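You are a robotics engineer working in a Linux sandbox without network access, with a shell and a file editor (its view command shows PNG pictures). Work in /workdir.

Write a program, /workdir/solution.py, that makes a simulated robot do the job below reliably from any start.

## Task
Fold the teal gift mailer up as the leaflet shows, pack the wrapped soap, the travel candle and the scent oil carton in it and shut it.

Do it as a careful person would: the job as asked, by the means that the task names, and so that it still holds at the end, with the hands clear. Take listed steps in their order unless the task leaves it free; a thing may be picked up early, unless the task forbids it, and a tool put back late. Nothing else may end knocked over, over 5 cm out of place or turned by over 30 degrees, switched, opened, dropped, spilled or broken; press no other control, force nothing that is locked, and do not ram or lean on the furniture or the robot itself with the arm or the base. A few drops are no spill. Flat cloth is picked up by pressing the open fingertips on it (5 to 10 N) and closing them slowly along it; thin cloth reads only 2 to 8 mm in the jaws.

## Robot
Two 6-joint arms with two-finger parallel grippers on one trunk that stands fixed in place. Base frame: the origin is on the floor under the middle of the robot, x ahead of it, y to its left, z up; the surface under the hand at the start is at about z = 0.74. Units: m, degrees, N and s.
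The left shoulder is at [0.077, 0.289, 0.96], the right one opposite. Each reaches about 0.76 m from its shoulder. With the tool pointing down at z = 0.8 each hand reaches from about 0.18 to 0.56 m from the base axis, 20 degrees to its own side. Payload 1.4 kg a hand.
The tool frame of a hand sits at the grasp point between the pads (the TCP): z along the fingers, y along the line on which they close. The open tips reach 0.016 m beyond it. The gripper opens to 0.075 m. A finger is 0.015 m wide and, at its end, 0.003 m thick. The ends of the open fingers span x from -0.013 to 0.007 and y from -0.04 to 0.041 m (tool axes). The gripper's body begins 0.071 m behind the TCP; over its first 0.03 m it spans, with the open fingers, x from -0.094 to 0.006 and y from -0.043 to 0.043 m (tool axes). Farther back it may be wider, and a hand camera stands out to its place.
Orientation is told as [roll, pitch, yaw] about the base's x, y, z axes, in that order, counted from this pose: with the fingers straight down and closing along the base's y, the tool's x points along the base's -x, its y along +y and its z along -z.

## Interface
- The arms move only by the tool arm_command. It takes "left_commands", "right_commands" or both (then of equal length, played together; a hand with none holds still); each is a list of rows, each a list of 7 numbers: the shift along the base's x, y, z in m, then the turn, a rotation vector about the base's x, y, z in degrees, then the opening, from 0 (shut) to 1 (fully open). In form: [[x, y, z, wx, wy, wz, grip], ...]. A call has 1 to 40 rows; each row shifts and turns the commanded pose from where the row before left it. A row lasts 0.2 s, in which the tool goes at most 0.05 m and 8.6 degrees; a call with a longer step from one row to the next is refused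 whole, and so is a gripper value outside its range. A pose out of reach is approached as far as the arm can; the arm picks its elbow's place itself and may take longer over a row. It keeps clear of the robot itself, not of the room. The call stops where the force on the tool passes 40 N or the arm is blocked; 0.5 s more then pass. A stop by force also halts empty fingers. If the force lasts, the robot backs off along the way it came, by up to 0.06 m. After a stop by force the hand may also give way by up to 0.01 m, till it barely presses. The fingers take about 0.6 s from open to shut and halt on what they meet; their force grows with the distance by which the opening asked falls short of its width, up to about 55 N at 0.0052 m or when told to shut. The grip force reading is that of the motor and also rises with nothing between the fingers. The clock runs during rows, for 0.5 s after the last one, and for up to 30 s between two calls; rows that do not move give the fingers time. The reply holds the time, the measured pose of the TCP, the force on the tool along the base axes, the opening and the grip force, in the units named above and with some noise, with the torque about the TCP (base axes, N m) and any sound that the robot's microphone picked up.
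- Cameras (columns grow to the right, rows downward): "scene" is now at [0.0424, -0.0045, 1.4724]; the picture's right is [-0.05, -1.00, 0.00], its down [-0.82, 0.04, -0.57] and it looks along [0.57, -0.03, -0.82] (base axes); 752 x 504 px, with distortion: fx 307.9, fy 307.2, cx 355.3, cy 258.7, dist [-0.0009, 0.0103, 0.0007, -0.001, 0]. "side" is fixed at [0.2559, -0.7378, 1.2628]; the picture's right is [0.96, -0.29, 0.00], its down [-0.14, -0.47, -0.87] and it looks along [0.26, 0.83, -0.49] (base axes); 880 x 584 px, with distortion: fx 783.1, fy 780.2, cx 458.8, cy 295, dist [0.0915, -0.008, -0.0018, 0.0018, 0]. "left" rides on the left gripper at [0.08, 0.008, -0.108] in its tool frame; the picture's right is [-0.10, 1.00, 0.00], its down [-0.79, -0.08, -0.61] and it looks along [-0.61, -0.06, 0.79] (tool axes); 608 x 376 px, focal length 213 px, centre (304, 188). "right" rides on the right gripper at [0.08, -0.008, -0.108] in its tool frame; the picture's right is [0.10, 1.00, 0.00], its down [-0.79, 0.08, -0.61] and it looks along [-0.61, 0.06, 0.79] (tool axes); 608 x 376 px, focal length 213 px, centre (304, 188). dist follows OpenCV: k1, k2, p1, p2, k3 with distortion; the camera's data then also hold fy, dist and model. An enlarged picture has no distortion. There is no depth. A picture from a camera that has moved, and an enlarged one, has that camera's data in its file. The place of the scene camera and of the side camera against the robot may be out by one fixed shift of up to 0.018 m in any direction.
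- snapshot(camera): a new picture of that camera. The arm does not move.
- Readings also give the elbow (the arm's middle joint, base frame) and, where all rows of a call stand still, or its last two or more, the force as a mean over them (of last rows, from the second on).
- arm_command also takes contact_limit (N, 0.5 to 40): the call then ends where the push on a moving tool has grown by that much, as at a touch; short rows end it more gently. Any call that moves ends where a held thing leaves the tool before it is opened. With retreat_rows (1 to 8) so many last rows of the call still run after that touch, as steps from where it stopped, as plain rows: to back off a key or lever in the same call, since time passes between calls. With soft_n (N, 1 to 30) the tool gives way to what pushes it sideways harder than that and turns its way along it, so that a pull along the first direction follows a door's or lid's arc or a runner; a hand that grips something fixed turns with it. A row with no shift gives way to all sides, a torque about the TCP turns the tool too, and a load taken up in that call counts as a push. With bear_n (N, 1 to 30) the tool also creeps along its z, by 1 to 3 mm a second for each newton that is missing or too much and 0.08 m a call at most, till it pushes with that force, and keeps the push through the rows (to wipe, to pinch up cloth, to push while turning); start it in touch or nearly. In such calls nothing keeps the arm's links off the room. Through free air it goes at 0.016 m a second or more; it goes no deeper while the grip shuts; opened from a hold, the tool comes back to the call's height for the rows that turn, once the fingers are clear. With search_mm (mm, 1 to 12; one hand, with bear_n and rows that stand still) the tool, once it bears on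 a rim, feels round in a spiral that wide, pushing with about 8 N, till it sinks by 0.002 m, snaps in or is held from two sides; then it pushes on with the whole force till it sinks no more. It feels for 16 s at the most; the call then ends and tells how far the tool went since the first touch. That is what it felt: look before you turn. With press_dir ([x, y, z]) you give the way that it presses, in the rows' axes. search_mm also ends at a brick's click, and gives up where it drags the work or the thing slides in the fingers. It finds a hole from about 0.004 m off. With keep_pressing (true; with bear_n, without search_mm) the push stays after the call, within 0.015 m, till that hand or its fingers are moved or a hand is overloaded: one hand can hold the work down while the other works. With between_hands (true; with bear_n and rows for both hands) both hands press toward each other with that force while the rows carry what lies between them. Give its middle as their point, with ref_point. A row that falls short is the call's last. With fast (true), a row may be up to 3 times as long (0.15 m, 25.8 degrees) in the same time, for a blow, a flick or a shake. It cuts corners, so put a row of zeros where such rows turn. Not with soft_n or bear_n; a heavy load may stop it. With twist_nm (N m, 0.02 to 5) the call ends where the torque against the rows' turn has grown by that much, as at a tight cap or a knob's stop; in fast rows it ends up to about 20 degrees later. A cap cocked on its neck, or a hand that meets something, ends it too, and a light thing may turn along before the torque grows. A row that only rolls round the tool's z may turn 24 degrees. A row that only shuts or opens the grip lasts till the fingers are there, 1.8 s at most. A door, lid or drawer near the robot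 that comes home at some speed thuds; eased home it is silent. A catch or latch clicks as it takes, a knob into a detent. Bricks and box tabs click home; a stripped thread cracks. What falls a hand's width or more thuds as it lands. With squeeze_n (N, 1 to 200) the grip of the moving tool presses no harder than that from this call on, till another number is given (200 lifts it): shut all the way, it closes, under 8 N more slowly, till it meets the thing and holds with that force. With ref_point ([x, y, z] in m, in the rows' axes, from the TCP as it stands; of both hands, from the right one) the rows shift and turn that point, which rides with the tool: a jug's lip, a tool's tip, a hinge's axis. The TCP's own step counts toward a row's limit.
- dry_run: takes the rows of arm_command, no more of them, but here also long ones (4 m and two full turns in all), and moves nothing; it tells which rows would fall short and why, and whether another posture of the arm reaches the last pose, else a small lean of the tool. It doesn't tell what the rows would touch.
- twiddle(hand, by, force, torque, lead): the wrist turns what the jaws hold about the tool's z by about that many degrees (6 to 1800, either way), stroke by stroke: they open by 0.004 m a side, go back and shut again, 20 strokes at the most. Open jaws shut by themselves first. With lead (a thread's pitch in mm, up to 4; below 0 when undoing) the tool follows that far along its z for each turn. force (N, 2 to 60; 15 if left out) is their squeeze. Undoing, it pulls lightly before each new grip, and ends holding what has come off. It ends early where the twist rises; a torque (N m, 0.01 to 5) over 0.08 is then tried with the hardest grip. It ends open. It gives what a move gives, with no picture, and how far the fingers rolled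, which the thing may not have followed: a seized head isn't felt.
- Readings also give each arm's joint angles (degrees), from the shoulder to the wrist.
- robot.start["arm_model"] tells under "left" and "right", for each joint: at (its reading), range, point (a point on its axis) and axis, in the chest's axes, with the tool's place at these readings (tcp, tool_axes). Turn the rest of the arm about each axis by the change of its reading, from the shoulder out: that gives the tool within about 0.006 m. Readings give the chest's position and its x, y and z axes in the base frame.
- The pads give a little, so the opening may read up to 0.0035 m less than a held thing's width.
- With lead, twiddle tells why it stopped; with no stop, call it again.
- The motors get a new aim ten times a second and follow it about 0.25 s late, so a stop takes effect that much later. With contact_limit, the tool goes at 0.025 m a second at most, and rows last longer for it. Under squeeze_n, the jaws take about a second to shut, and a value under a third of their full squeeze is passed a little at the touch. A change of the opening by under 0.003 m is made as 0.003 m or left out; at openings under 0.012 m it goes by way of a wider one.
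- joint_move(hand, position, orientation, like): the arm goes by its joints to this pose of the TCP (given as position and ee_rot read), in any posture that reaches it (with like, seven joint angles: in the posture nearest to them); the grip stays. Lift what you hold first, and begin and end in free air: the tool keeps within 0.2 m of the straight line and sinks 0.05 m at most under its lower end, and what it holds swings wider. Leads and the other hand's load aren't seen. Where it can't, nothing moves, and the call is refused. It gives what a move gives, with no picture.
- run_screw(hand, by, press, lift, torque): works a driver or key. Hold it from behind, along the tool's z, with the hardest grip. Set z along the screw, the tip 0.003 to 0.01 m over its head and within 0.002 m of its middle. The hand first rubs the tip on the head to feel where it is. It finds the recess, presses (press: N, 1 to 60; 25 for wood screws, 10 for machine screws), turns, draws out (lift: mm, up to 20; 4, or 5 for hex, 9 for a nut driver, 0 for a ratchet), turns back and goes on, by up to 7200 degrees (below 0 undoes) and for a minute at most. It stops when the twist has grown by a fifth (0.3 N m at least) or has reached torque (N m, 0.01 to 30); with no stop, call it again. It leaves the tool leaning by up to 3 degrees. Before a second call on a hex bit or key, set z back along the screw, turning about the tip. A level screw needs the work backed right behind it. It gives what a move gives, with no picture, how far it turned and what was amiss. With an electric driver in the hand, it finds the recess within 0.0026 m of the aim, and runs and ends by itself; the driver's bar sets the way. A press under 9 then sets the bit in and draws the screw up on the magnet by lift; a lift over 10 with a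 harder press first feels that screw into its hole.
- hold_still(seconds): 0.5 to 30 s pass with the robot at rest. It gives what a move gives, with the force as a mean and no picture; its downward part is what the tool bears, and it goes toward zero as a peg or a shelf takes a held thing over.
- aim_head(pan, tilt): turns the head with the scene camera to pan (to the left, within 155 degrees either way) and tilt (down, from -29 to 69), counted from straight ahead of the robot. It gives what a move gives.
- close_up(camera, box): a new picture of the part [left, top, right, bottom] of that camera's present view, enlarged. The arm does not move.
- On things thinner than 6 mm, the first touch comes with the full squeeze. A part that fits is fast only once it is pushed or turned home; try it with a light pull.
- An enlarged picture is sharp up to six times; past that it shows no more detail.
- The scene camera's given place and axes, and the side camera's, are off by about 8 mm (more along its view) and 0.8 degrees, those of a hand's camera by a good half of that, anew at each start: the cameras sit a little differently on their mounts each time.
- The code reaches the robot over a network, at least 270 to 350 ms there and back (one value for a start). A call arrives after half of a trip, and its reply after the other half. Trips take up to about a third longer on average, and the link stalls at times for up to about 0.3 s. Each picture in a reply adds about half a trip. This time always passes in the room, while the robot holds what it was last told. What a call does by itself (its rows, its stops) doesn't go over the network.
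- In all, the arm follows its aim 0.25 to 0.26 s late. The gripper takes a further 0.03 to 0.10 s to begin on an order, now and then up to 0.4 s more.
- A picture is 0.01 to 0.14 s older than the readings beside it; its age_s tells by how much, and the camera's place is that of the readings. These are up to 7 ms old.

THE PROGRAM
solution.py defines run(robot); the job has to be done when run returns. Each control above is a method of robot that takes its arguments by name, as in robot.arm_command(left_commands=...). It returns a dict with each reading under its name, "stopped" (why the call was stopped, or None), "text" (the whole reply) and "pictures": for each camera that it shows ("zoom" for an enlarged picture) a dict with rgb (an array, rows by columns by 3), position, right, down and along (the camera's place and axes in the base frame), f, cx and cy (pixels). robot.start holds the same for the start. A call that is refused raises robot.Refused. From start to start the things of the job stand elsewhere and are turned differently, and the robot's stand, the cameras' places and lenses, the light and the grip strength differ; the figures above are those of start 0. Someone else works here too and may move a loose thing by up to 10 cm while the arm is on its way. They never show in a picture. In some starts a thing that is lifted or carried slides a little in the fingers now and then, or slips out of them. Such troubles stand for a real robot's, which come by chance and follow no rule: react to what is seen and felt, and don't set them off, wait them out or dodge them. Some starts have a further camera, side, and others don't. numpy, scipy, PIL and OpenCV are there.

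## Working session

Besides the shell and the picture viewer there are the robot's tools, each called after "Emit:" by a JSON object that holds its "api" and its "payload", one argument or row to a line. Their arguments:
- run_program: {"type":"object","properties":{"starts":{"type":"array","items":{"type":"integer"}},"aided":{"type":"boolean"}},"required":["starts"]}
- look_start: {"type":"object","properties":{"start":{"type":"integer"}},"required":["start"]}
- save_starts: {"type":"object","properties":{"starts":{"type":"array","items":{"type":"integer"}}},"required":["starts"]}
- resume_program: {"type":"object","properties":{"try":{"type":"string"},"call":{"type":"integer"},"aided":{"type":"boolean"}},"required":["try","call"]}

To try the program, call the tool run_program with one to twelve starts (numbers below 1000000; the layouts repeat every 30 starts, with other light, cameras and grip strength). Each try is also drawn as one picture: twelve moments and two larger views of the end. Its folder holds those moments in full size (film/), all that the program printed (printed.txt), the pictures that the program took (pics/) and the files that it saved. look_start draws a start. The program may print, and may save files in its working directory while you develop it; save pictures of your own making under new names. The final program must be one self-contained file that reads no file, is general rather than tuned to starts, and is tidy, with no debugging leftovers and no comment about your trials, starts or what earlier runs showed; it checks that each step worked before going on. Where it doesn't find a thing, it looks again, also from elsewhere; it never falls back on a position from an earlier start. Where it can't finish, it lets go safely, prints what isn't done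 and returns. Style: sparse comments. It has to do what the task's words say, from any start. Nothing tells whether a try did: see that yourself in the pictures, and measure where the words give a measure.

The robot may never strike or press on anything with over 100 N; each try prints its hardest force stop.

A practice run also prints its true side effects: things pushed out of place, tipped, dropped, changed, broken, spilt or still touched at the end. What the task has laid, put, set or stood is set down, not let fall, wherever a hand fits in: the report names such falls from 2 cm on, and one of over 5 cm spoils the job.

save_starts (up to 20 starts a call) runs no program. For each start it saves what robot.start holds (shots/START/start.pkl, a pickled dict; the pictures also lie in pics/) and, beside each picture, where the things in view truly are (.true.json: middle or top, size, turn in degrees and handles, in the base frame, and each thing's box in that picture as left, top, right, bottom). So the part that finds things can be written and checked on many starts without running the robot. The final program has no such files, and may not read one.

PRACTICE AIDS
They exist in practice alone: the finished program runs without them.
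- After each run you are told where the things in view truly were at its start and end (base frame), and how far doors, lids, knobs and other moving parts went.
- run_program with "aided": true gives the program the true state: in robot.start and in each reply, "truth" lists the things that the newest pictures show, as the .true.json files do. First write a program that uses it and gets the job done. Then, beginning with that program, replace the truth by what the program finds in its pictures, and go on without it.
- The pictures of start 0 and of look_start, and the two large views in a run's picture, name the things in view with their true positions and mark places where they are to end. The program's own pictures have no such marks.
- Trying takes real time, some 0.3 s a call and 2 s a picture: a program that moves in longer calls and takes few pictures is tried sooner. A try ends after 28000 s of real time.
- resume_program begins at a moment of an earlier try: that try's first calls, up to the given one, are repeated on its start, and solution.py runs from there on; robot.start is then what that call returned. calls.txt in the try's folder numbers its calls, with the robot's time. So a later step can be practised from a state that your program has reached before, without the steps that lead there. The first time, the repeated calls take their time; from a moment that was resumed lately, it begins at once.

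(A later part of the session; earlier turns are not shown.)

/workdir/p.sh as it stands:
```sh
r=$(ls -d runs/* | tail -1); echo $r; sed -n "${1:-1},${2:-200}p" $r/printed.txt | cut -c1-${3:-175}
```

```bash
cd /workdir && sh p.sh 1 110 210
```

```text
runs/060_start3
  look 254 [400.7 127.    1.2] 0.64/166 front=89 back=89 Lfrea=90 Lbaea=90 Lou=90 Lto=80 Lin=100 Lwi=7 Rfrea=90 Rbaea=90 Rou=90 Rto=80 Rin=100 | off [ 0.7 17.   0.2] 
== slide1 call 254 t=0
   route [400.7 127.    1.2] [404.  52.   0.] 5
  look 263 [402.4  59.2   0.3] 0.60/166  | off [ 1.4 17.2  0.3] Rto 80!=85
  goods [  10. -240.    9.]/-79 err[-2. -0.  0.] [ -80. -252.    9.]/-76 err[-2.  0.  0.] [  92. -218.    9.]/-84 err[-2.  0.  0.]
== packtravelca1 call 264 t=631
  gripped 48.9 15.1 [-0.8  0.3  2.6]
  set 48.9 [21.  11.5 10.8] r:[21. 13. 13.] F[ 0.6  0.3 -2.4] | front=89 back=89 lid=-1 Lfrea=90 Lbaea=90 Lou=90 Lto=80 Lin=99 Lwi=7 Rfrea=90 Rbaea=90 Rou=90 Rto=85 Rin=94 |  
  look 278 [402.3  59.2   0.3] 0.61/167  | off [ 1.3 17.2  0.3] Rto 80!=85
  goods [14. 13.  2.]/82 err[-2.  0. -0.] [ -80. -252.    9.]/-76 err[-2.  0.  0.] [  92. -218.    9.]/-84 err[-2.  0.  0.]
== packwrappeds1 call 279 t=662
  gripped 47.7 15.6 [0.8 0.5 1.9]
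  set 47.7 [ -7.  -44.   13.6] r:[ -8. -44.  15.] F[ 0.6  0.2 -2.5] |  |  
  look 293 [402.2  59.2   0.3] 0.60/164  | off [ 1.2 17.2  0.3] Rto 80!=85
  goods [14. 13.  2.]/82 err[-2.  0. -0.] [ -7. -44.   2.]/-0 err[-1.  0. -0.] [  92. -218.    9.]/-84 err[-2.  0.  0.]
== packscentoil1 call 294 t=696
  gripped 23.7 7.4 [ 0.2 -0.3  1.5]
  set 23.7 [-7.  55.  11.7] r:[-7. 55. 14.] F[ 0.2  0.2 -2.4] |  |  
  look 308 [402.3  59.2   0.2] 0.63/173  | off [ 1.3 17.2  0.2] Rto 80!=85
  goods [15. 12.  2.]/82 err[-2. -1. -0.] [ -7. -44.   2.]/0 err[-1.  0. -0.] [-7. 53.  2.]/0 err[-3. -0. -0.]
== fold_tuck1 call 309 t=730
  astride 2.4 r:[ 58. -25. 173.] F[-0.4 -0.4  0.1] l:[-15.  86.  64.] F[ -0.4   1.  -18. ] | Lou=90 Lto=88 Lin=93 | [402.  41.  -1.] 
  tuck -5 22 2.4 r:[ 64. -27. 173.] F[ 3.2  0.2 -0.3] | back=88 lid=-3 tuck=19 | [402.  41.  -1.] 
  tuck -11 44 2.4 r:[ 71. -27. 170.] F[3.8 0.2 0.2] | back=87 lid=-8 tuck=41 | [402.  41.   0.] 
  tuck -17 67 2.4 r:[ 78. -27. 165.] F[3.3 0.1 0.7] | back=86 lid=-11 tuck=64 | [403.  41.   0.] 
  tuck -22 89 2.4 r:[ 85. -27. 158.] F[ 2.2 -0.4  1.1] | back=84 lid=-15 tuck=86 | [403.  41.   0.] 
  tuck -28 112 2.4 r:[ 93. -26. 150.] F[ 1.1 -0.9  0.8] | lid=-20 tuck=108 | [404.  41.   0.] 
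  look 332 [404.9  58.4   0.7] 0.62/206 lid=-7 tuck=55 | off [ 0.9 17.4  0.7] Lto 80!=88 Lin 100!=92 Rto 80!=85
== fold_wing-1 call 332 t=774
    gap 0 extra [ 0.5 -0.1  0.8] lag [ 4.7 -0.7  6.8] r:[  61. -117.   97.] F[-1.8  0.   0.7] | back=89 lid=-7 tuck=56 Lin=92 Rwi=12 |  
    gap 0 extra [ 0.9 -0.1  1.3] lag [ 3.7 -0.2  5.4] r:[  61. -118.   99.] F[-1.3  0.2  1.5] | Rwi=10 |  
    gap 0 extra [ 1.  -0.1  1.6] lag [0.7 0.3 2. ] r:[  65. -118.  102.] F[-0.9  0.6  1.5] | Rwi=8 |  
    gap 0 extra [-0.   0.   0.7] lag [-9.4  0.8 -8.2] r:[  61. -116.  114.] F[-1.6  1.3  1.1] | Rwi=13 |  
    gap 0 extra [-0.7  0.1 -0.1] lag [-6.1  0.5 -6.8] r:[  58. -116.  113.] F[-1.6  2.  -0.1] | Rwi=16 |  
    gap 0 extra [-0.7  0.3 -0.1] lag [-0.1  1.7 -0.5] r:[  52. -117.  107.] F[-1.4  2.7 -0.9] | Lou=90 Rwi=23 |  
    gap 0 extra [-0.2 -0.2  0.1] lag [ 4.5 -4.2  2.6] r:[  38. -103.  106.] F[-1.6  0.9  1.2] | Rwi=55 |  
    gap 0 extra [ 0.1 -0.6  0.3] lag [ 3.1 -3.7  1.4] r:[  39. -103.  108.] F[-1.   0.7  1. ] | Rwi=53 |  
    gap 0 extra [-0.3 -0.4  0.2] lag [-3.9  2.1 -0.5] r:[ 40. -99. 111.] F[-0.6  1.2  0.9] | lid=-4 Lou=90 Rwi=59 |  
    gap 0 extra [-1.3  1.1  0.2] lag [-9.4 13.3  0.1] r:[ 43. -97. 112.] F[ 1.6  5.3 -1.4] | Rwi=61 |  
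    gap 0 extra [-2.   2.   0.1] lag [-8.7  9.6 -1.4] r:[ 43. -93. 113.] F[-0.9  5.  -0.5] | lid=1 Rwi=59 |  
    gap 0 extra [-2.   2.  -0.4] lag [-9.4  7.2 -4.6] r:[ 43. -91. 116.] F[-2.1  5.3 -0.7] | Rwi=60 |  
    gap 0 extra [-2.   2.  -1.3] lag [-13.1  11.8  -7.7] r:[ 50. -82. 119.] F[-0.2  7.7 -3. ] | lid=3 Rwi=57 |  
    gap 0 extra [-2.  2. -2.] lag [-13.8  11.5  -7.7] r:[ 51. -81. 119.] F[-1.3  6.9 -3.2] |  |  
    gap 0 extra [-2.  2. -2.] lag [-13.9  11.   -5.5] r:[ 51. -81. 117.] F[-2.5  5.6 -2.8] | lid=4 |  
  peak r:[ 51. -81. 117.] F[-2.5  5.6 -2.8] l:[-16.  94.  63.] F[  1.2  -2.2 -22.1] |  | [403.  42.  -1.] 
  look 358 [402.2  58.2  -1.1] 0.54/175 lid=2 Rwi=97 | off [ 0.2 17.2 -0.1] Lto 80!=88 Lin 100!=92 Rto 80!=85 Rwi 97!=32
== fold_wing1 call 358 t=822
    gap 0 extra [0.6 0.2 0.5] lag [5.2 1.9 4.9] l:[ 52. 116. 100.] F[-1.8  0.3  0.1] | back=91 lid=-0 Lou=90 Lwi=24 Rwi=32 |  
    gap 0 extra [1.  0.4 1.1] lag [4.2 1.5 5.1] l:[ 53. 116. 100.] F[-1.4  0.6  1. ] | Lwi=22 |  
    gap 0 extra [1.2 0.5 1.4] lag [1.6 0.8 2.4] l:[ 56. 117. 103.] F[-0.8  0.4  1.2] | Lwi=19 |  
    gap 0 extra [0.5 0.4 1. ] lag [-6.1 -0.7 -3.8] l:[ 50. 116. 109.] F[-2.  -0.3  0.8] | Lwi=28 Rou=90 |  
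    gap 0 extra [0.2 0.3 0.8] lag [-3.4 -0.3 -1.6] l:[ 48. 116. 107.] F[-2.5 -0.4  0.6] | Lwi=32 |  
    gap 0 extra [-0.1  0.6  0.4] lag [-2.   2.3 -3.2] l:[ 36. 104. 110.] F[-2.1 -0.4  1.2] | Lwi=53 |  
    gap 0 extra [-0.8  0.   0.2] lag [-6.5 -5.2 -2.1] l:[ 34. 102. 109.] F[-0.6 -2.3 -0.1] | Lwi=59 |  
    gap 0 extra [-1.4 -0.3 -0.1] lag [-5.4 -2.8 -2.4] l:[ 33.  99. 110.] F[-2.3 -1.8  0.5] | Lwi=62 |  
    gap 0 extra [-1.9 -0.5 -0.3] lag [-4.9 -2.2 -1.8] l:[ 33.  99. 109.] F[-3.7 -1.5  0.8] | Lwi=64 |  
    gap 0 extra [-1.4 -0.3  0.4] lag [4.9 1.9 5.9] l:[ 20.  82. 102.] F[-3.8  0.1  2.6] | Lwi=105 Rou=90 |  
    gap 0 extra [-0.6  0.6  0.6] lag [7.3 8.1 2.4] l:[ 18.  75. 105.] F[-1.6  0.8  1.6] | lid=-2 Lwi=113 |  
    gap 0 extra [-0.3  1.2  0.4] lag [ 2.4  5.7 -2. ] l:[ 23.  78. 110.] F[-1.4  1.1  1.6] |  |  
    gap 0 extra [-0.3  1.2  0.3] lag [ 0.3 -0.2 -0.7] l:[ 28.  70. 109.] F[-0.2 -0.4  0.1] | lid=-4 Lwi=125 |  
    gap 0 extra [-0.3  1.1  0.4] lag [ 0.  -1.3  0.1] l:[ 36.  60. 107.] F[ 1.  -0.5 -0.1] | lid=-5 Lwi=143 |  
    gap 0 extra [-0.4  0.8  0.3] lag [-1.2 -2.8 -0. ] l:[ 47.  54. 107.] F[ 0.7 -0.   0.1] | lid=-8 Lwi=158 |  
    gap 0 extra [-0.6  0.3  0.2] lag [-1.5 -4.1 -1. ] l:[ 57.  53. 106.] F[ 2.3 -1.  -1.3] | lid=-10 Lwi=172 |  
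  peak l:[ 57.  53. 106.] F[ 2.3 -1.  -1.3] r:[-15. -95.  59.] F[  0.    0.8 -19. ] |  | [400.  42.  -1.] 
  look 385 [401.   58.8  -0.4] 0.58/190 lid=-4 Lwi=93 Rwi=33 | off [ 1.  16.8  0.6] Lto 80!=88 Lin 100!=92 Rto 80!=85
== fold_wing-2 call 385 t=871
    gap 0 extra [ 0.1 -0.   0.5] lag [ 0.8 -0.1  4.2] r:[  49. -115.  102.] F[-1.6 -1.1  1.3] | back=89 lid=-3 Lou=90 Lwi=93 Rwi=38 |  
    gap 0 extra [ 0.3 -0.2  1. ] lag [ 2.1 -1.5  5. ] r:[  38. -105.  103.] F[-2.2 -0.1  3. ] | Rwi=57 |  
    gap 0 extra [ 0.4 -0.4  1. ] lag [ 0.3 -2.2 -0.3] r:[  39. -105.  109.] F[-1.3  0.6  2.2] | Lto=89 |  
    gap 0 extra [-0.5 -0.1  0.7] lag [-7.3  3.3 -2.9] r:[  41. -100.  113.] F[-2.2  0.8  2.5] | Rwi=62 |  
    gap 0 extra [-1.2  0.   0. ] lag [-6.7  0.9 -6. ] r:[ 40. -97. 116.] F[-2.4  1.3  1.9] | lid=3 Rwi=60 |  
    gap 0 extra [-1.8  0.2 -0.6] lag [-5.9  1.4 -5.6] r:[ 39. -98. 115.] F[-2.1  2.2  0.3] |  |  
    gap 0 extra [-2.   1.5 -0.2] lag [-6.4 11.6  3.2] r:[ 37. -95. 107.] F[-0.6  5.  -1.2] | lid=8 Rwi=63 |  
    gap 0 extra [-2.   2.  -0.2] lag [-8.   9.7  0.8] r:[ 39. -93. 110.] F[-2.3  4.9 -0. ] |  |  
    gap 0 extra [-2.   2.  -0.2] lag [-8.1  8.6 -0.4] r:[ 39. -92. 111.] F[-2.6  5.   0.2] |  |  
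    gap 0 extra [-2.  2. -1.] lag [-14.7  12.1  -7.3] r:[ 49. -82. 118.] F[-1.3  7.  -1.9] | Rwi=57 |  
    gap 0 extra [-2.   2.  -1.9] lag [-15.5  11.2  -8.2] r:[ 50. -81. 119.] F[-1.7  6.5 -2.3] |  |  
    gap 0 extra [-2.  2. -2.] lag [-15.1  11.6  -7.1] r:[ 49. -82. 117.] F[-1.5  6.6 -3.2] |  |  
  peak r:[ 49. -82. 117.] F[-1.5  6.6 -3.2] l:[-15.  92.  63.] F[  0.5  -1.2 -20.5] |  | [401.  43.  -1.] 
  look 408 [396.1  58.2  -3.1] 0.53/159 lid=3 tuck=57 Rwi=97 | off [-0.9 17.2  0.9] Lto 80!=88 Lin 100!=91 Rto 80!=85 Rwi 97!=35
== tuck_in1 call 408 t=914
    gap 37 extra [0.5 0.2 0.2] lag [4.8 2.  1.7] r:[ 21.  -3. 164.] F[ 0.6  0.5 -3.1] | back=91 lid=3 tuck=90 Rwi=35 |  
    gap 39 extra [-1.9  0.1 -1.7] lag [-21.9  -0.9 -17.4] r:[ 36.  -0. 166.] F[ 0.1  1.8 -6.6] | back=89 lid=-4 tuck=82 |  
    gap 39 extra [-3.1  0.  -3.5] lag [-11.2  -1.1 -16.3] r:[ 25.  -0. 165.] F[-0.7  2.3 -9.6] | lid=2 tuck=93 |  
    gap 39 extra [-3.5 -0.1 -3.5] lag [ -5.4  -0.8 -15.6] r:[ 19.  -0. 164.] F[ -1.3   2.3 -11.8] | lid=5 tuck=99 |  
   HALTED the lid does not go down
  look 421 [398.   58.   -3.5] 0.56/169  | off [ 1.  17.   0.5] Lto 80!=88 Lin 100!=91 Rto 80!=85 Rwi 97!=35
== fold_wing-3 call 421 t=944
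    gap 0 extra [-0.  -0.1 -0.1] lag [-0.4 -1.2 -1.1] r:[ 29. -69. 109.] F[-0.5 -0.3  0.1] | back=90 lid=-1 tuck=57 Rwi=32 |  
    gap 0 extra [-0.2 -0.4 -0.5] lag [-1.4 -2.5 -3. ] r:[ 38. -56. 110.] F[-0.7 -1.   0. ] | Rwi=29 |  
    gap 0 extra [-0.6 -0.5 -1. ] lag [-4.  -0.8 -5. ] r:[ 50. -51. 111.] F[-0.8 -1.1  0.6] | lid=-3 Rwi=22 |  
    gap 0 extra [-0.9 -0.4 -1. ] lag [-2.5  1.1  0.2] r:[ 49. -53. 106.] F[-1.1 -1.2  0.1] | Rwi=20 |  
    gap 0 extra [-1.   0.1 -0.5] lag [-0.4  4.1  4.4] r:[ 56. -53. 101.] F[-0.1 -0.3 -0.3] | lid=-5 Rwi=15 |  
    gap 0 extra [-1.1  0.3 -0. ] lag [-0.9  2.1  4.2] r:[ 57. -51. 101.] F[-1.7 -1.7  1.2] |  |  
  peak r:[ 57. -51. 101.] F[-1.7 -1.7  1.2] l:[-13.  89.  65.] F[ -0.   -0.1 -19.3] |  | [398.  40.  -4.] 
  look 438 [397.7  57.1  -3.4] 0.57/176 lid=-2 Rwi=26 | off [-0.3 17.1  0.6] Lto 80!=88 Lin 100!=91 Rto 80!=85
== fold_wing-4 call 438 t=979
    gap 0 extra [ 0.6 -0.4  0.6] lag [ 5.  -3.5  5.1] r:[  43. -112.  101.] F[-1.9 -1.5  1.7] | back=89 lid=-2 Rwi=44 |  
    gap 0 extra [ 0.9 -0.7  0.8] lag [ 3.1 -2.9  2.6] r:[  45. -113.  103.] F[-1.5 -1.4  2. ] | Rwi=42 |  
    gap 0 extra [ 0.5 -0.9  0.5] lag [-4.  -1.8 -3.5] r:[  43. -105.  111.] F[-1.2 -0.1  1.3] | Rwi=55 |  
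    gap 0 extra [ 0.  -1.2  0.1] lag [-3.7 -2.9 -3.7] r:[  42. -104.  112.] F[-2.  -0.9  1.5] | Rwi=56 |  
    gap 0 extra [-0.2 -1.5 -0.2] lag [-1.9 -2.3 -2. ] r:[  41. -105.  110.] F[-2.  -0.7  0.6] | Rwi=55 |  
    gap 0 extra [-0.9 -0.9 -0.2] lag [-6.6  5.5 -0.7] r:[  39. -102.  110.] F[-0.8  1.1 -0. ] | Rwi=60 |  
    gap 0 extra [-1.6 -0.3 -0.3] lag [-6.   4.7 -0.8] r:[  38. -101.  110.] F[-2.1  1.4  0.2] | Rwi=62 |  
    gap 0 extra [-1.8  0.1  0.1] lag [-2.   4.   3.5] r:[  34. -101.  106.] F[-2.5  1.5  0.4] |  |  
    gap 0 extra [-1.6  0.7  1. ] lag [1.9 5.2 8.8] r:[ 28. -89. 101.] F[-2.   1.9  1. ] | Rwi=95 |  
    gap 0 extra [-1.  -0.5  0.7] lag [  5.3 -10.4  -2.9] r:[ 25. -73. 113.] F[-1.5 -0.8  1.7] | Rwi=116 |  
    gap 0 extra [-0.7 -1.3  0.5] lag [ 2.9 -7.1 -1.6] r:[ 27. -76. 112.] F[-1.7 -1.7  2. ] | Rwi=114 |  
    gap 0 extra [-0.5 -1.1  0.9] lag [1.5 1.7 3. ] r:[ 31. -72. 107.] F[ 0.6  1.1 -0.1] | Rwi=123 |  
    gap 0 extra [-0.8 -0.9  0.7] lag [-2.6  1.9 -1.5] r:[ 43. -60. 110.] F[ 1.7  1.4 -0.4] | lid=-5 Rwi=145 |  
```

```bash
cd /workdir && ls && wc -l src/*.py
```

```text
__pycache__
an1.py
arm1.py
arm2.py
arm3.py
cam.py
camfit.pkl
fin.sh
geo1.py
geo2.py
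geo3.py
grid.pkl
last.sh
lay.py
mk.sh
mock.py
mont.py
off.py
p.sh
pics
r.sh
runs
shots
solution.py
src
src_ctx5
start0
t1.py
t10.py
t2.py
t3.py
t4.py
t5.py
t6.py
t7.py
t8.py
t9.py
t_cal.py
tg.py
tips1.py
tl.py
top.py
tv.py
vl.py
    65 src/a.py
   229 src/b.py
    77 src/base0.py
   120 src/c.py
   269 src/d.py
   136 src/dev.py
    70 src/e.py
   184 src/f.py
   208 src/g.py
   261 src/h.py
   193 src/i.py
   123 src/j.py
   111 src/k.py
    46 src/kin0.py
  2092 total
```

```bash
cd /workdir && cat src/a.py src/b.py src/c.py
```

```text
"""Fold the gift mailer, pack the three goods and shut it.

Lengths are in mm, angles in degrees, forces in N. The mailer's own frame has its origin on
the table under the middle of the base, X toward the lid and Y to the left.
"""
import re
from collections import Counter

import cv2
import numpy as np
from scipy.ndimage import map_coordinates
from scipy.optimize import lsq_linear
from scipy.spatial.transform import Rotation

TABLE = 740.0
LEFT, RIGHT = 1, -1
SIDES = (LEFT, RIGHT)
NAME = {LEFT: 'left', RIGHT: 'right'}
EX, EY, EZ = np.eye(3)
DOWN = np.diag([-1.0, 1.0, -1.0])


class GiveUp(Exception):
    """The job cannot be carried on."""


class Halted(Exception):
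    """A step did not go as planned and has to be begun again."""


def vec(*values):
    return np.array(values, float)


def sin(angle):
    return np.sin(np.radians(angle))


def cos(angle):
    return np.cos(np.radians(angle))


def unit(v):
    return np.asarray(v, float) / np.linalg.norm(v)


def wrap(angle, period=360):
    return (angle + period / 2) % period - period / 2


def turn(axis, angle):
    """Rotation matrix about a unit axis."""
    x, y, z = axis
    k = np.array([[0, -z, y], [z, 0, -x], [-y, x, 0]])
    return np.eye(3) + sin(angle) * k + (1 - cos(angle)) * k @ k


def from_rotvec(v):
    return Rotation.from_rotvec(v, degrees=True).as_matrix()


def to_rotvec(rot):
    return Rotation.from_matrix(rot).as_rotvec(degrees=True)


# ---------------------------------------------------------------- arms

JOINTS = [0, 1, 3, 4, 5, 6]
STIFFNESS = np.radians([80e3, 80e3, 80e3, 10e3, 10e3, 10e3])  # N mm per degree
FRICTION = vec(400, 600, 600, 80, 80, 80)  # N mm
GIVE = 0.08  # how much the links yield under load, as a share of what the motors show
STRAIGHT_ELBOW = 30
TIP = vec(-2.5, 0, 16)  # middle of the fingers' end, in the tool frame
FULL_GAP = 75.0


class Arm:
    """Kinematics of one arm: as the motors read it, and as it truly stands."""

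    def __init__(self, start, side):
        model = start['arm_model'][NAME[side]]
        chest = np.array(start['chest position'])
        self.side = side
        self.zero = np.array(model['at'])[JOINTS]
        self.range = np.array(model['range'])[JOINTS]
        self.limits = np.maximum(self.range.T + [[2], [-2]], vec(-180, -180, STRAIGHT_ELBOW, -180, -180, -180))
        self.points = 1e3 * (np.array(model['point'])[JOINTS] + chest)
        self.axes = [unit(a) for a in np.array(model['axis'])[JOINTS]]
        self.tcp = 1e3 * (np.array(model['tcp']) + chest)
        self.tool = Rotation.from_matrix(np.array(model['tool_axes']).T).as_matrix()
        self.offsets, self.shift = np.zeros(6), np.zeros(3)
        self.lens_turn, self.lens_shift = np.zeros(3), np.zeros(3)

    def read(self, q):
        """Fingertip, tool axes, Jacobian (per degree) and joint places for these joint angles."""
        rot, move, axes, points = np.eye(3), np.zeros(3), [], []
        for axis, point, angle in zip(self.axes, self.points, q - self.zero):
            axes.append(rot @ axis)
            points.append(rot @ point + move)
            step = turn(axis, angle)
            move = move + rot @ (point - step @ point)
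            rot = rot @ step
        axes, points = np.array(axes), np.array(points)
        tip = rot @ (self.tcp + self.tool @ TIP) + move
        jacobian = np.vstack([np.radians(np.cross(axes, tip - points).T), axes.T])
        return tip, rot @ self.tool, jacobian, points

    def true(self, q):
        tip, rot, jacobian, points = self.read(q + self.offsets)
        return tip + self.shift, rot, jacobian, points + self.shift

    def solve(self, model, tip, rot, q, limits=None):
        """Joint angles for a pose. Where they would pass their limits, the hand leans to keep its tip in place."""
        low, high = self.range.T if limits is None else limits
        q = np.clip(q, low, high)
        for _ in range(30):
            at, axes, jacobian, _ = model(q)
            turns = vec(0.3, 0.15, 0.3)[:, None] * rot.T
            jacobian = np.vstack([jacobian[:3], turns @ jacobian[3:], 0.02 * np.eye(6)])
            error = np.r_[tip - at, turns @ to_rotvec(rot @ axes.T), np.zeros(6)]
            step = np.linalg.lstsq(jacobian, error, rcond=None)[0]
            if (q + step < low).any() or (q + step > high).any():
                step = lsq_linear(jacobian, error, (low - q, high - q), method='bvls').x
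            q = q + step * min(1, 25 / (abs(step).max() + 1e-9))
            if abs(step).max() < 0.01:
                break
        return q

    def guess(self, tip):
        out = tip - self.points[0]
        swing = -self.side * np.degrees(np.arctan2(out[1], out[0]))
        return vec(swing, 35, 90, 40, 90, swing)

    def nearest(self, tip, rot):
        return self.read(self.solve(self.read, tip, rot, self.guess(tip), self.limits))[:2]

    def yielding(self, q, way):
        jacobian = self.true(q)[2]
        return (1 + GIVE) * (np.degrees(jacobian[:3].T) @ way.force + jacobian[3:].T @ way.moment) / STIFFNESS

    def aim(self, way):
        """The joint angles at a waypoint, and those to command so that the hand exerts its load there."""
        q = self.solve(self.true, way.tip, way.rot, self.guess(way.tip), self.limits)
        q = self.solve(self.true, way.tip, way.rot, q, self.limits - self.yielding(q, way))
        return q, np.clip(q + self.yielding(q, way), *self.limits)

    def margin(self, way):
        """How comfortably a waypoint is reached, roughly in degrees; negative if it is not."""
        q, told = self.aim(way)
        tip, rot, _, _ = self.true(q)
        miss = np.linalg.norm(np.r_[tip - way.tip, to_rotvec(rot @ way.rot.T)])
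        tip, rot, _, points = self.read(told)
        body = [tip + rot @ p for p in ([105, 0, -140], [-42, 0, -110], [-42, 0, -210])] + [points[3]]
        slab = min(max(p[0] - 140, p[2] - 880) - r for p, r in zip(body, (25, 65, 40, 45)))
        pole = min(np.hypot(*p[:2]) for p in body) - 130
        return min(abs(told - self.limits).min() - miss, slab / 2, pole / 2)


class Way:
    """A waypoint: true fingertip place, tool axes, finger gap, and the load to exert there."""

    def __init__(self, tip, rot, gap=0.0, force=(0, 0, 0), moment=(0, 0, 0)):
        self.tip, self.rot, self.gap = np.array(tip, float), rot, gap
        self.force, self.moment = np.array(force, float), np.array(moment, float)

    def but(self, shift=0.0, **changes):
        return Way(**{**vars(self), 'tip': self.tip + shift, **changes})


def difference(start, end):
    """The shift of the TCP and the turn that lead from one pose to another."""
    return np.r_[end[0] - start[0] - (end[1] - start[1]) @ TIP, to_rotvec(end[1] @ start[1].T)]


def between(start, end, share):
    return start[0] + share * (end[0] - start[0]), from_rotvec(share * to_rotvec(end[1] @ start[1].T)) @ start[1]


class Hands:
    """Moves both hands by true poses, and keeps track of what the robot was told."""

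    carrying, clicks = False, 0

    def __init__(self, robot):
        self.robot = robot
        self.state = dict(robot.start)
        self.arms = {s: Arm(robot.start, s) for s in SIDES}
        self.told = {s: self.reading(s) for s in SIDES}
        self.gaps = {s: self.gap(s) for s in SIDES}
        self.trims = {s: 1 for s in SIDES}
        self.goals = {}

    def note(self, reply):
        self.state.update(reply)
        self.clicks += str(reply.get('heard')).count('click')
        return reply

    def reading(self, side):
        rot = Rotation.from_euler('xyz', self.state[NAME[side] + '_ee_rot'], degrees=True).as_matrix() @ DOWN
        return 1e3 * np.array(self.state[NAME[side] + '_position']) + rot @ TIP, rot

    def gap(self, side):
        return min(FULL_GAP, 1e3 * self.state[NAME[side] + '_finger_gap'])

    def joints(self, side):
        arm = self.arms[side]
        return arm.solve(arm.read, *self.reading(side), np.array(self.state[NAME[side] + '_joint angles'])[JOINTS])

    def lag(self, side):
        arm, q = self.arms[side], self.joints(side)
        return q, arm.solve(arm.read, *self.told[side], q) - q

    def pose(self, side):
        q, lag = self.lag(side)
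        return self.arms[side].true(q - GIVE * lag)[:2]

    def tip(self, side):
        return self.pose(side)[0]

    def force(self, side):
        """What the fingertip exerts, from how far the soft joints lag behind their aim."""
        q, lag = self.lag(side)
        lever = np.degrees(self.arms[side].true(q)[2][:3].T)
        return np.linalg.lstsq(lever / FRICTION[:, None], STIFFNESS * lag / FRICTION, rcond=None)[0]

    def rows(self, paths, step):
        """The commanded poses and gaps, row by row, each with the number of its waypoint."""
        def longest(pairs, step, angle):
            steps = np.array([difference(a, b) for a, b in pairs]).reshape(-1, 2, 3)
            return (np.linalg.norm(steps, axis=2) / [step, angle]).max()

        rows, poses = [], dict(self.told)
        for leg in range(max(map(len, paths.values()))):
            ways = {s: path[min(leg, len(path) - 1)] for s, path in paths.items()}
            ends = {s: self.arms[s].read(self.arms[s].aim(way)[1])[:2] for s, way in ways.items()}
            least = int(longest([(poses[s], ends[s]) for s in paths], step, 8)) + 1
            for count in range(least, 4 * least + 4):
                lines = {s: [poses[s]] + [self.arms[s].nearest(*between(poses[s], ends[s], k / count))
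                                          for k in range(1, count)] + [ends[s]] for s in paths}
                if longest([pair for line in lines.values() for pair in zip(line, line[1:])], 49, 8.5) < 1:
                    break
            else:
                raise Halted('there is no smooth way')
            rows += [(leg, {s: (lines[s][k + 1], np.clip(ways[s].gap, 0, FULL_GAP)) for s in paths}) for k in range(count)]
            poses.update(ends)
        return rows

    def play(self, rows, **options):
        """One call of the robot. Returns how many rows were done, and why it ended early if it did."""
        sides, commands = list(rows[0][1]), {}
        poses = {s: [self.told[s]] + [row[s][0] for _, row in rows] for s in sides}
        for s in sides:
            commands[NAME[s] + '_commands'] = [
                [*(difference(a, b) / [1e3, 1e3, 1e3, 1, 1, 1]).tolist(), float(row[s][1] / FULL_GAP)]
                for a, b, (_, row) in zip(poses[s], poses[s][1:], rows)]
        idle = {s: self.reading(s) for s in SIDES if s not in sides}
        try:
            reply = self.note(self.robot.arm_command(**commands, **options))
        except self.robot.Refused as why:
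            raise Halted(f'refused: {why}')
        short = {s: why for s in sides for key, why in reply.items() if key.startswith(NAME[s] + ' hand out of reach')}
        trouble = reply['stopped'] or ' '.join(short.values())
        numbers = re.findall(r'row (\d+)', trouble)
        done = min([int(n) for n in numbers] + [len(rows)])
        for s in sides:
            self.told[s], self.gaps[s] = rows[done - 1][1][s]
        for s, why in short.items():
            length = np.linalg.norm(difference(*poses[s][done - 1:done + 1])[:3])
            lack = 1e3 * float((re.findall(r'short by ([\d.]+) m', why) or [0])[0])
            self.told[s], self.trims[s] = between(*poses[s][done - 1:done + 1], max(0, 1 - lack / (length + 0.1))), 0
        for s in SIDES if reply['stopped'] else ():
            self.told[s], self.trims[s] = idle.get(s) or self.reading(s), 0
        return done, trouble

    def move(self, paths, step=35.0, rest=0, **options):
        """Play a path (or one waypoint) for each hand named."""
        paths = {s: p if isinstance(p, list) else [p] for s, p in paths.items()}
        self.goals.update({s: path[-1] for s, path in paths.items()})
        rows = self.rows(paths, step)
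        rows += rows[-1:] * rest
        for first in range(0, len(rows), 40):
            done, trouble = self.play(rows[first:first + 40], **options)
            if 'left the tool' in trouble and not self.carrying:
                # Card sliding out of open jaws stops the call and takes the load off both hands.
                leg = rows[first + done - 1][0]
                return self.move({s: paths.get(s, [])[leg:] or self.goals[s] for s in self.goals}, step, rest, **options)
            if trouble:
                raise Halted(trouble)

    def trim(self, side):
        """With the hand at rest in free air, correct the record of what it was told."""
        self.trims[side] += 1
        self.told[side] = between(self.told[side], self.reading(side), max(1 / self.trims[side], 0.1))

# ---------------------------------------------------------------- the mailer

CARD = 2.5
ROLL = {'outer': 90, 'top': 80, 'inner': 100}  # the creases of a finished side wall
MOST = {'front': 108, 'back': 108, 'lid': 92, 'tuck': 90}  # how far creases can stand when left alone


class Panel:
    """A rigid piece of the blank. Its outline is given flat, and it folds up about its crease."""

    def __init__(self, parent, crease, outward, outline, creased, holes=()):
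        self.parent = parent
        self.crease = vec(*crease, CARD / 2)
        self.outward = vec(*outward, 0)
        self.axis = np.cross(self.outward, EZ)
        outline = np.array(outline, float)
        hull = cv2.convexHull(outline.astype('float32'))[:, 0].astype(float)
        sides = np.roll(hull, -1, 0) - hull
        self.normals = sides[:, ::-1] * [1, -1] / np.linalg.norm(sides, axis=1)[:, None]
        self.limits = (self.normals * hull).sum(1)
        self.outline = np.c_[outline, np.full(len(outline), CARD / 2)]
        marks = []
        for loop, sign in [(outline, 1)] + [(np.array(h, float), -1) for h in holes]:
            sign *= np.sign(cv2.contourArea(loop.astype('float32'), True))
            for i, (a, b) in enumerate(zip(loop, np.roll(loop, -1, 0))):
                length = np.linalg.norm(b - a)
                normal = sign * (b - a)[::-1] * [1, -1] / length
                count = int(length / 5) if length > 6 else 0
                cut = loop is not outline or i not in creased
                marks += [[*(a + (b - a) * (k + 0.5) / count), CARD / 2, *normal, 0, cut] for k in range(count)]
        self.marks = np.array(marks).reshape(-1, 7)


def both_halves(half):
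    return half + [(x, -y) for x, y in half[::-1]]


def make_panels():
    slots = [[(a * 17, b * 84.7), (a * 39.7, b * 84.7), (a * 39.7, b * 89.4), (a * 17, b * 89.4)]
             for a in (1, -1) for b in (1, -1)]
    panels = {
        'base': Panel(None, (0, 0), (1, 0), both_halves([(-54.1, 93.3), (54.1, 93.3)]), range(4), slots),
        'front': Panel('base', (-54.1, 0), (-1, 0), both_halves(
            [(-54.1, 91.1), (-108.7, 91.1), (-108.7, 10.8), (-103.3, 9.4), (-98.6, 3.5)]), (0, 8, 9)),
        'back': Panel('base', (54.1, 0), (1, 0), both_halves([(54.1, 91.1), (109.3, 91.1)]), range(4)),
        'lid': Panel('back', (108.7, 0), (1, 0), both_halves([(107.7, 83), (213.5, 83)]), range(4)),
        'tuck': Panel('lid', (212.3, 0), (1, 0), both_halves(
            [(212.3, 77.6), (239, 77.6), (248, 75.8), (255.3, 71), (260, 63.7), (261.8, 55)]), (11,))}
    ear = [(57.3, 89.8), (57.3, 136.3), (61, 140.2), (91.2, 140.2), (105.3, 115), (107, 89.8)]
    for side in SIDES:
        for name, parent, crease, outline, creased in (
                ('front ear', 'front', 89.8, [(-x, y) for x, y in ear], (5,)),
                ('back ear', 'back', 89.8, ear, (5,)),
                ('outer', 'base', 93.3, [(55.3, 93.3), (55.3, 149.5), (-55.3, 149.5), (-55.3, 93.3)], (1, 3)),
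                ('top', ('outer', side), 148.2, [(51, 147.1), (51, 156.3), (-51, 156.3), (-51, 147.1)], (1, 3)),
                ('inner', ('top', side), 155.1, [
                    (51, 155.1), (48.4, 208.8), (38.5, 208.8), (17.5, 208.8), (-17.5, 208.8), (-38.5, 208.8),
                    (-48.4, 208.8), (-51, 155.1)], (2, 4, 7)),
                ('wing', 'lid', 81.7, [
                    (111.3, 81.7), (112.5, 90), (116, 97), (121.5, 104.5), (130, 112.5), (141.5, 120),
                    (155.3, 128.3), (190.6, 128.3), (206.7, 81.7)], (8,))):
            panels[name, side] = Panel(
                parent, (0, side * crease), (0, side), [(x, side * y) for x, y in outline], creased)
    return panels


PANELS = make_panels()


class Mailer:
    """Where the mailer lies (x, y, heading) and how far each crease is folded."""

    def __init__(self, place, angles=None):
        self.place = np.array(place, float)
        self.angles = dict(angles or {name: 0.0 for name in PANELS})

    def folded(self, changes):
        return Mailer(self.place, {**self.angles, **changes})

    @property
    def rot(self):
        return turn(EZ, self.place[2])

    def at(self, *point):
        return vec(*self.place[:2], TABLE) + self.rot @ vec(*point)

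    def way(self, *direction):
        return self.rot @ vec(*direction)

    def local(self, point):
        return (point - self.at(0, 0, 0)) @ self.rot

    def frames(self):
        """For each panel, the rotation and shift that take its flat outline into the room."""
        frames = {'base': (self.rot, self.at(0, 0, 0))}
        for name, panel in PANELS.items():
            if panel.parent:
                rot, shift = frames[panel.parent]
                fold = turn(panel.axis, self.angles[name])
                frames[name] = rot @ fold, shift + rot @ (panel.crease - fold @ panel.crease)
        return frames

    def corners(self):
        return [PANELS[name].outline @ rot.T + shift for name, (rot, shift) in self.frames().items()]

    def exposed(self):
        """The panels whose edges are not covered by others."""
        covered = [(ear, s) for s in SIDES if self.rolled(s) > 250 for ear in ('front ear', 'back ear')]
        return [name for name in PANELS if name not in covered + ['base'] * bool(self.angles['front'] > 60)]

    def rolled(self, side):
        """The angle of a side's inner wall against the table."""
        return sum(self.angles[name, side] for name in ROLL)


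def carried_by(name):
    """A panel and all that hangs on it."""
    return [name] + [n for child, p in PANELS.items() if p.parent == name for n in carried_by(child)]
```

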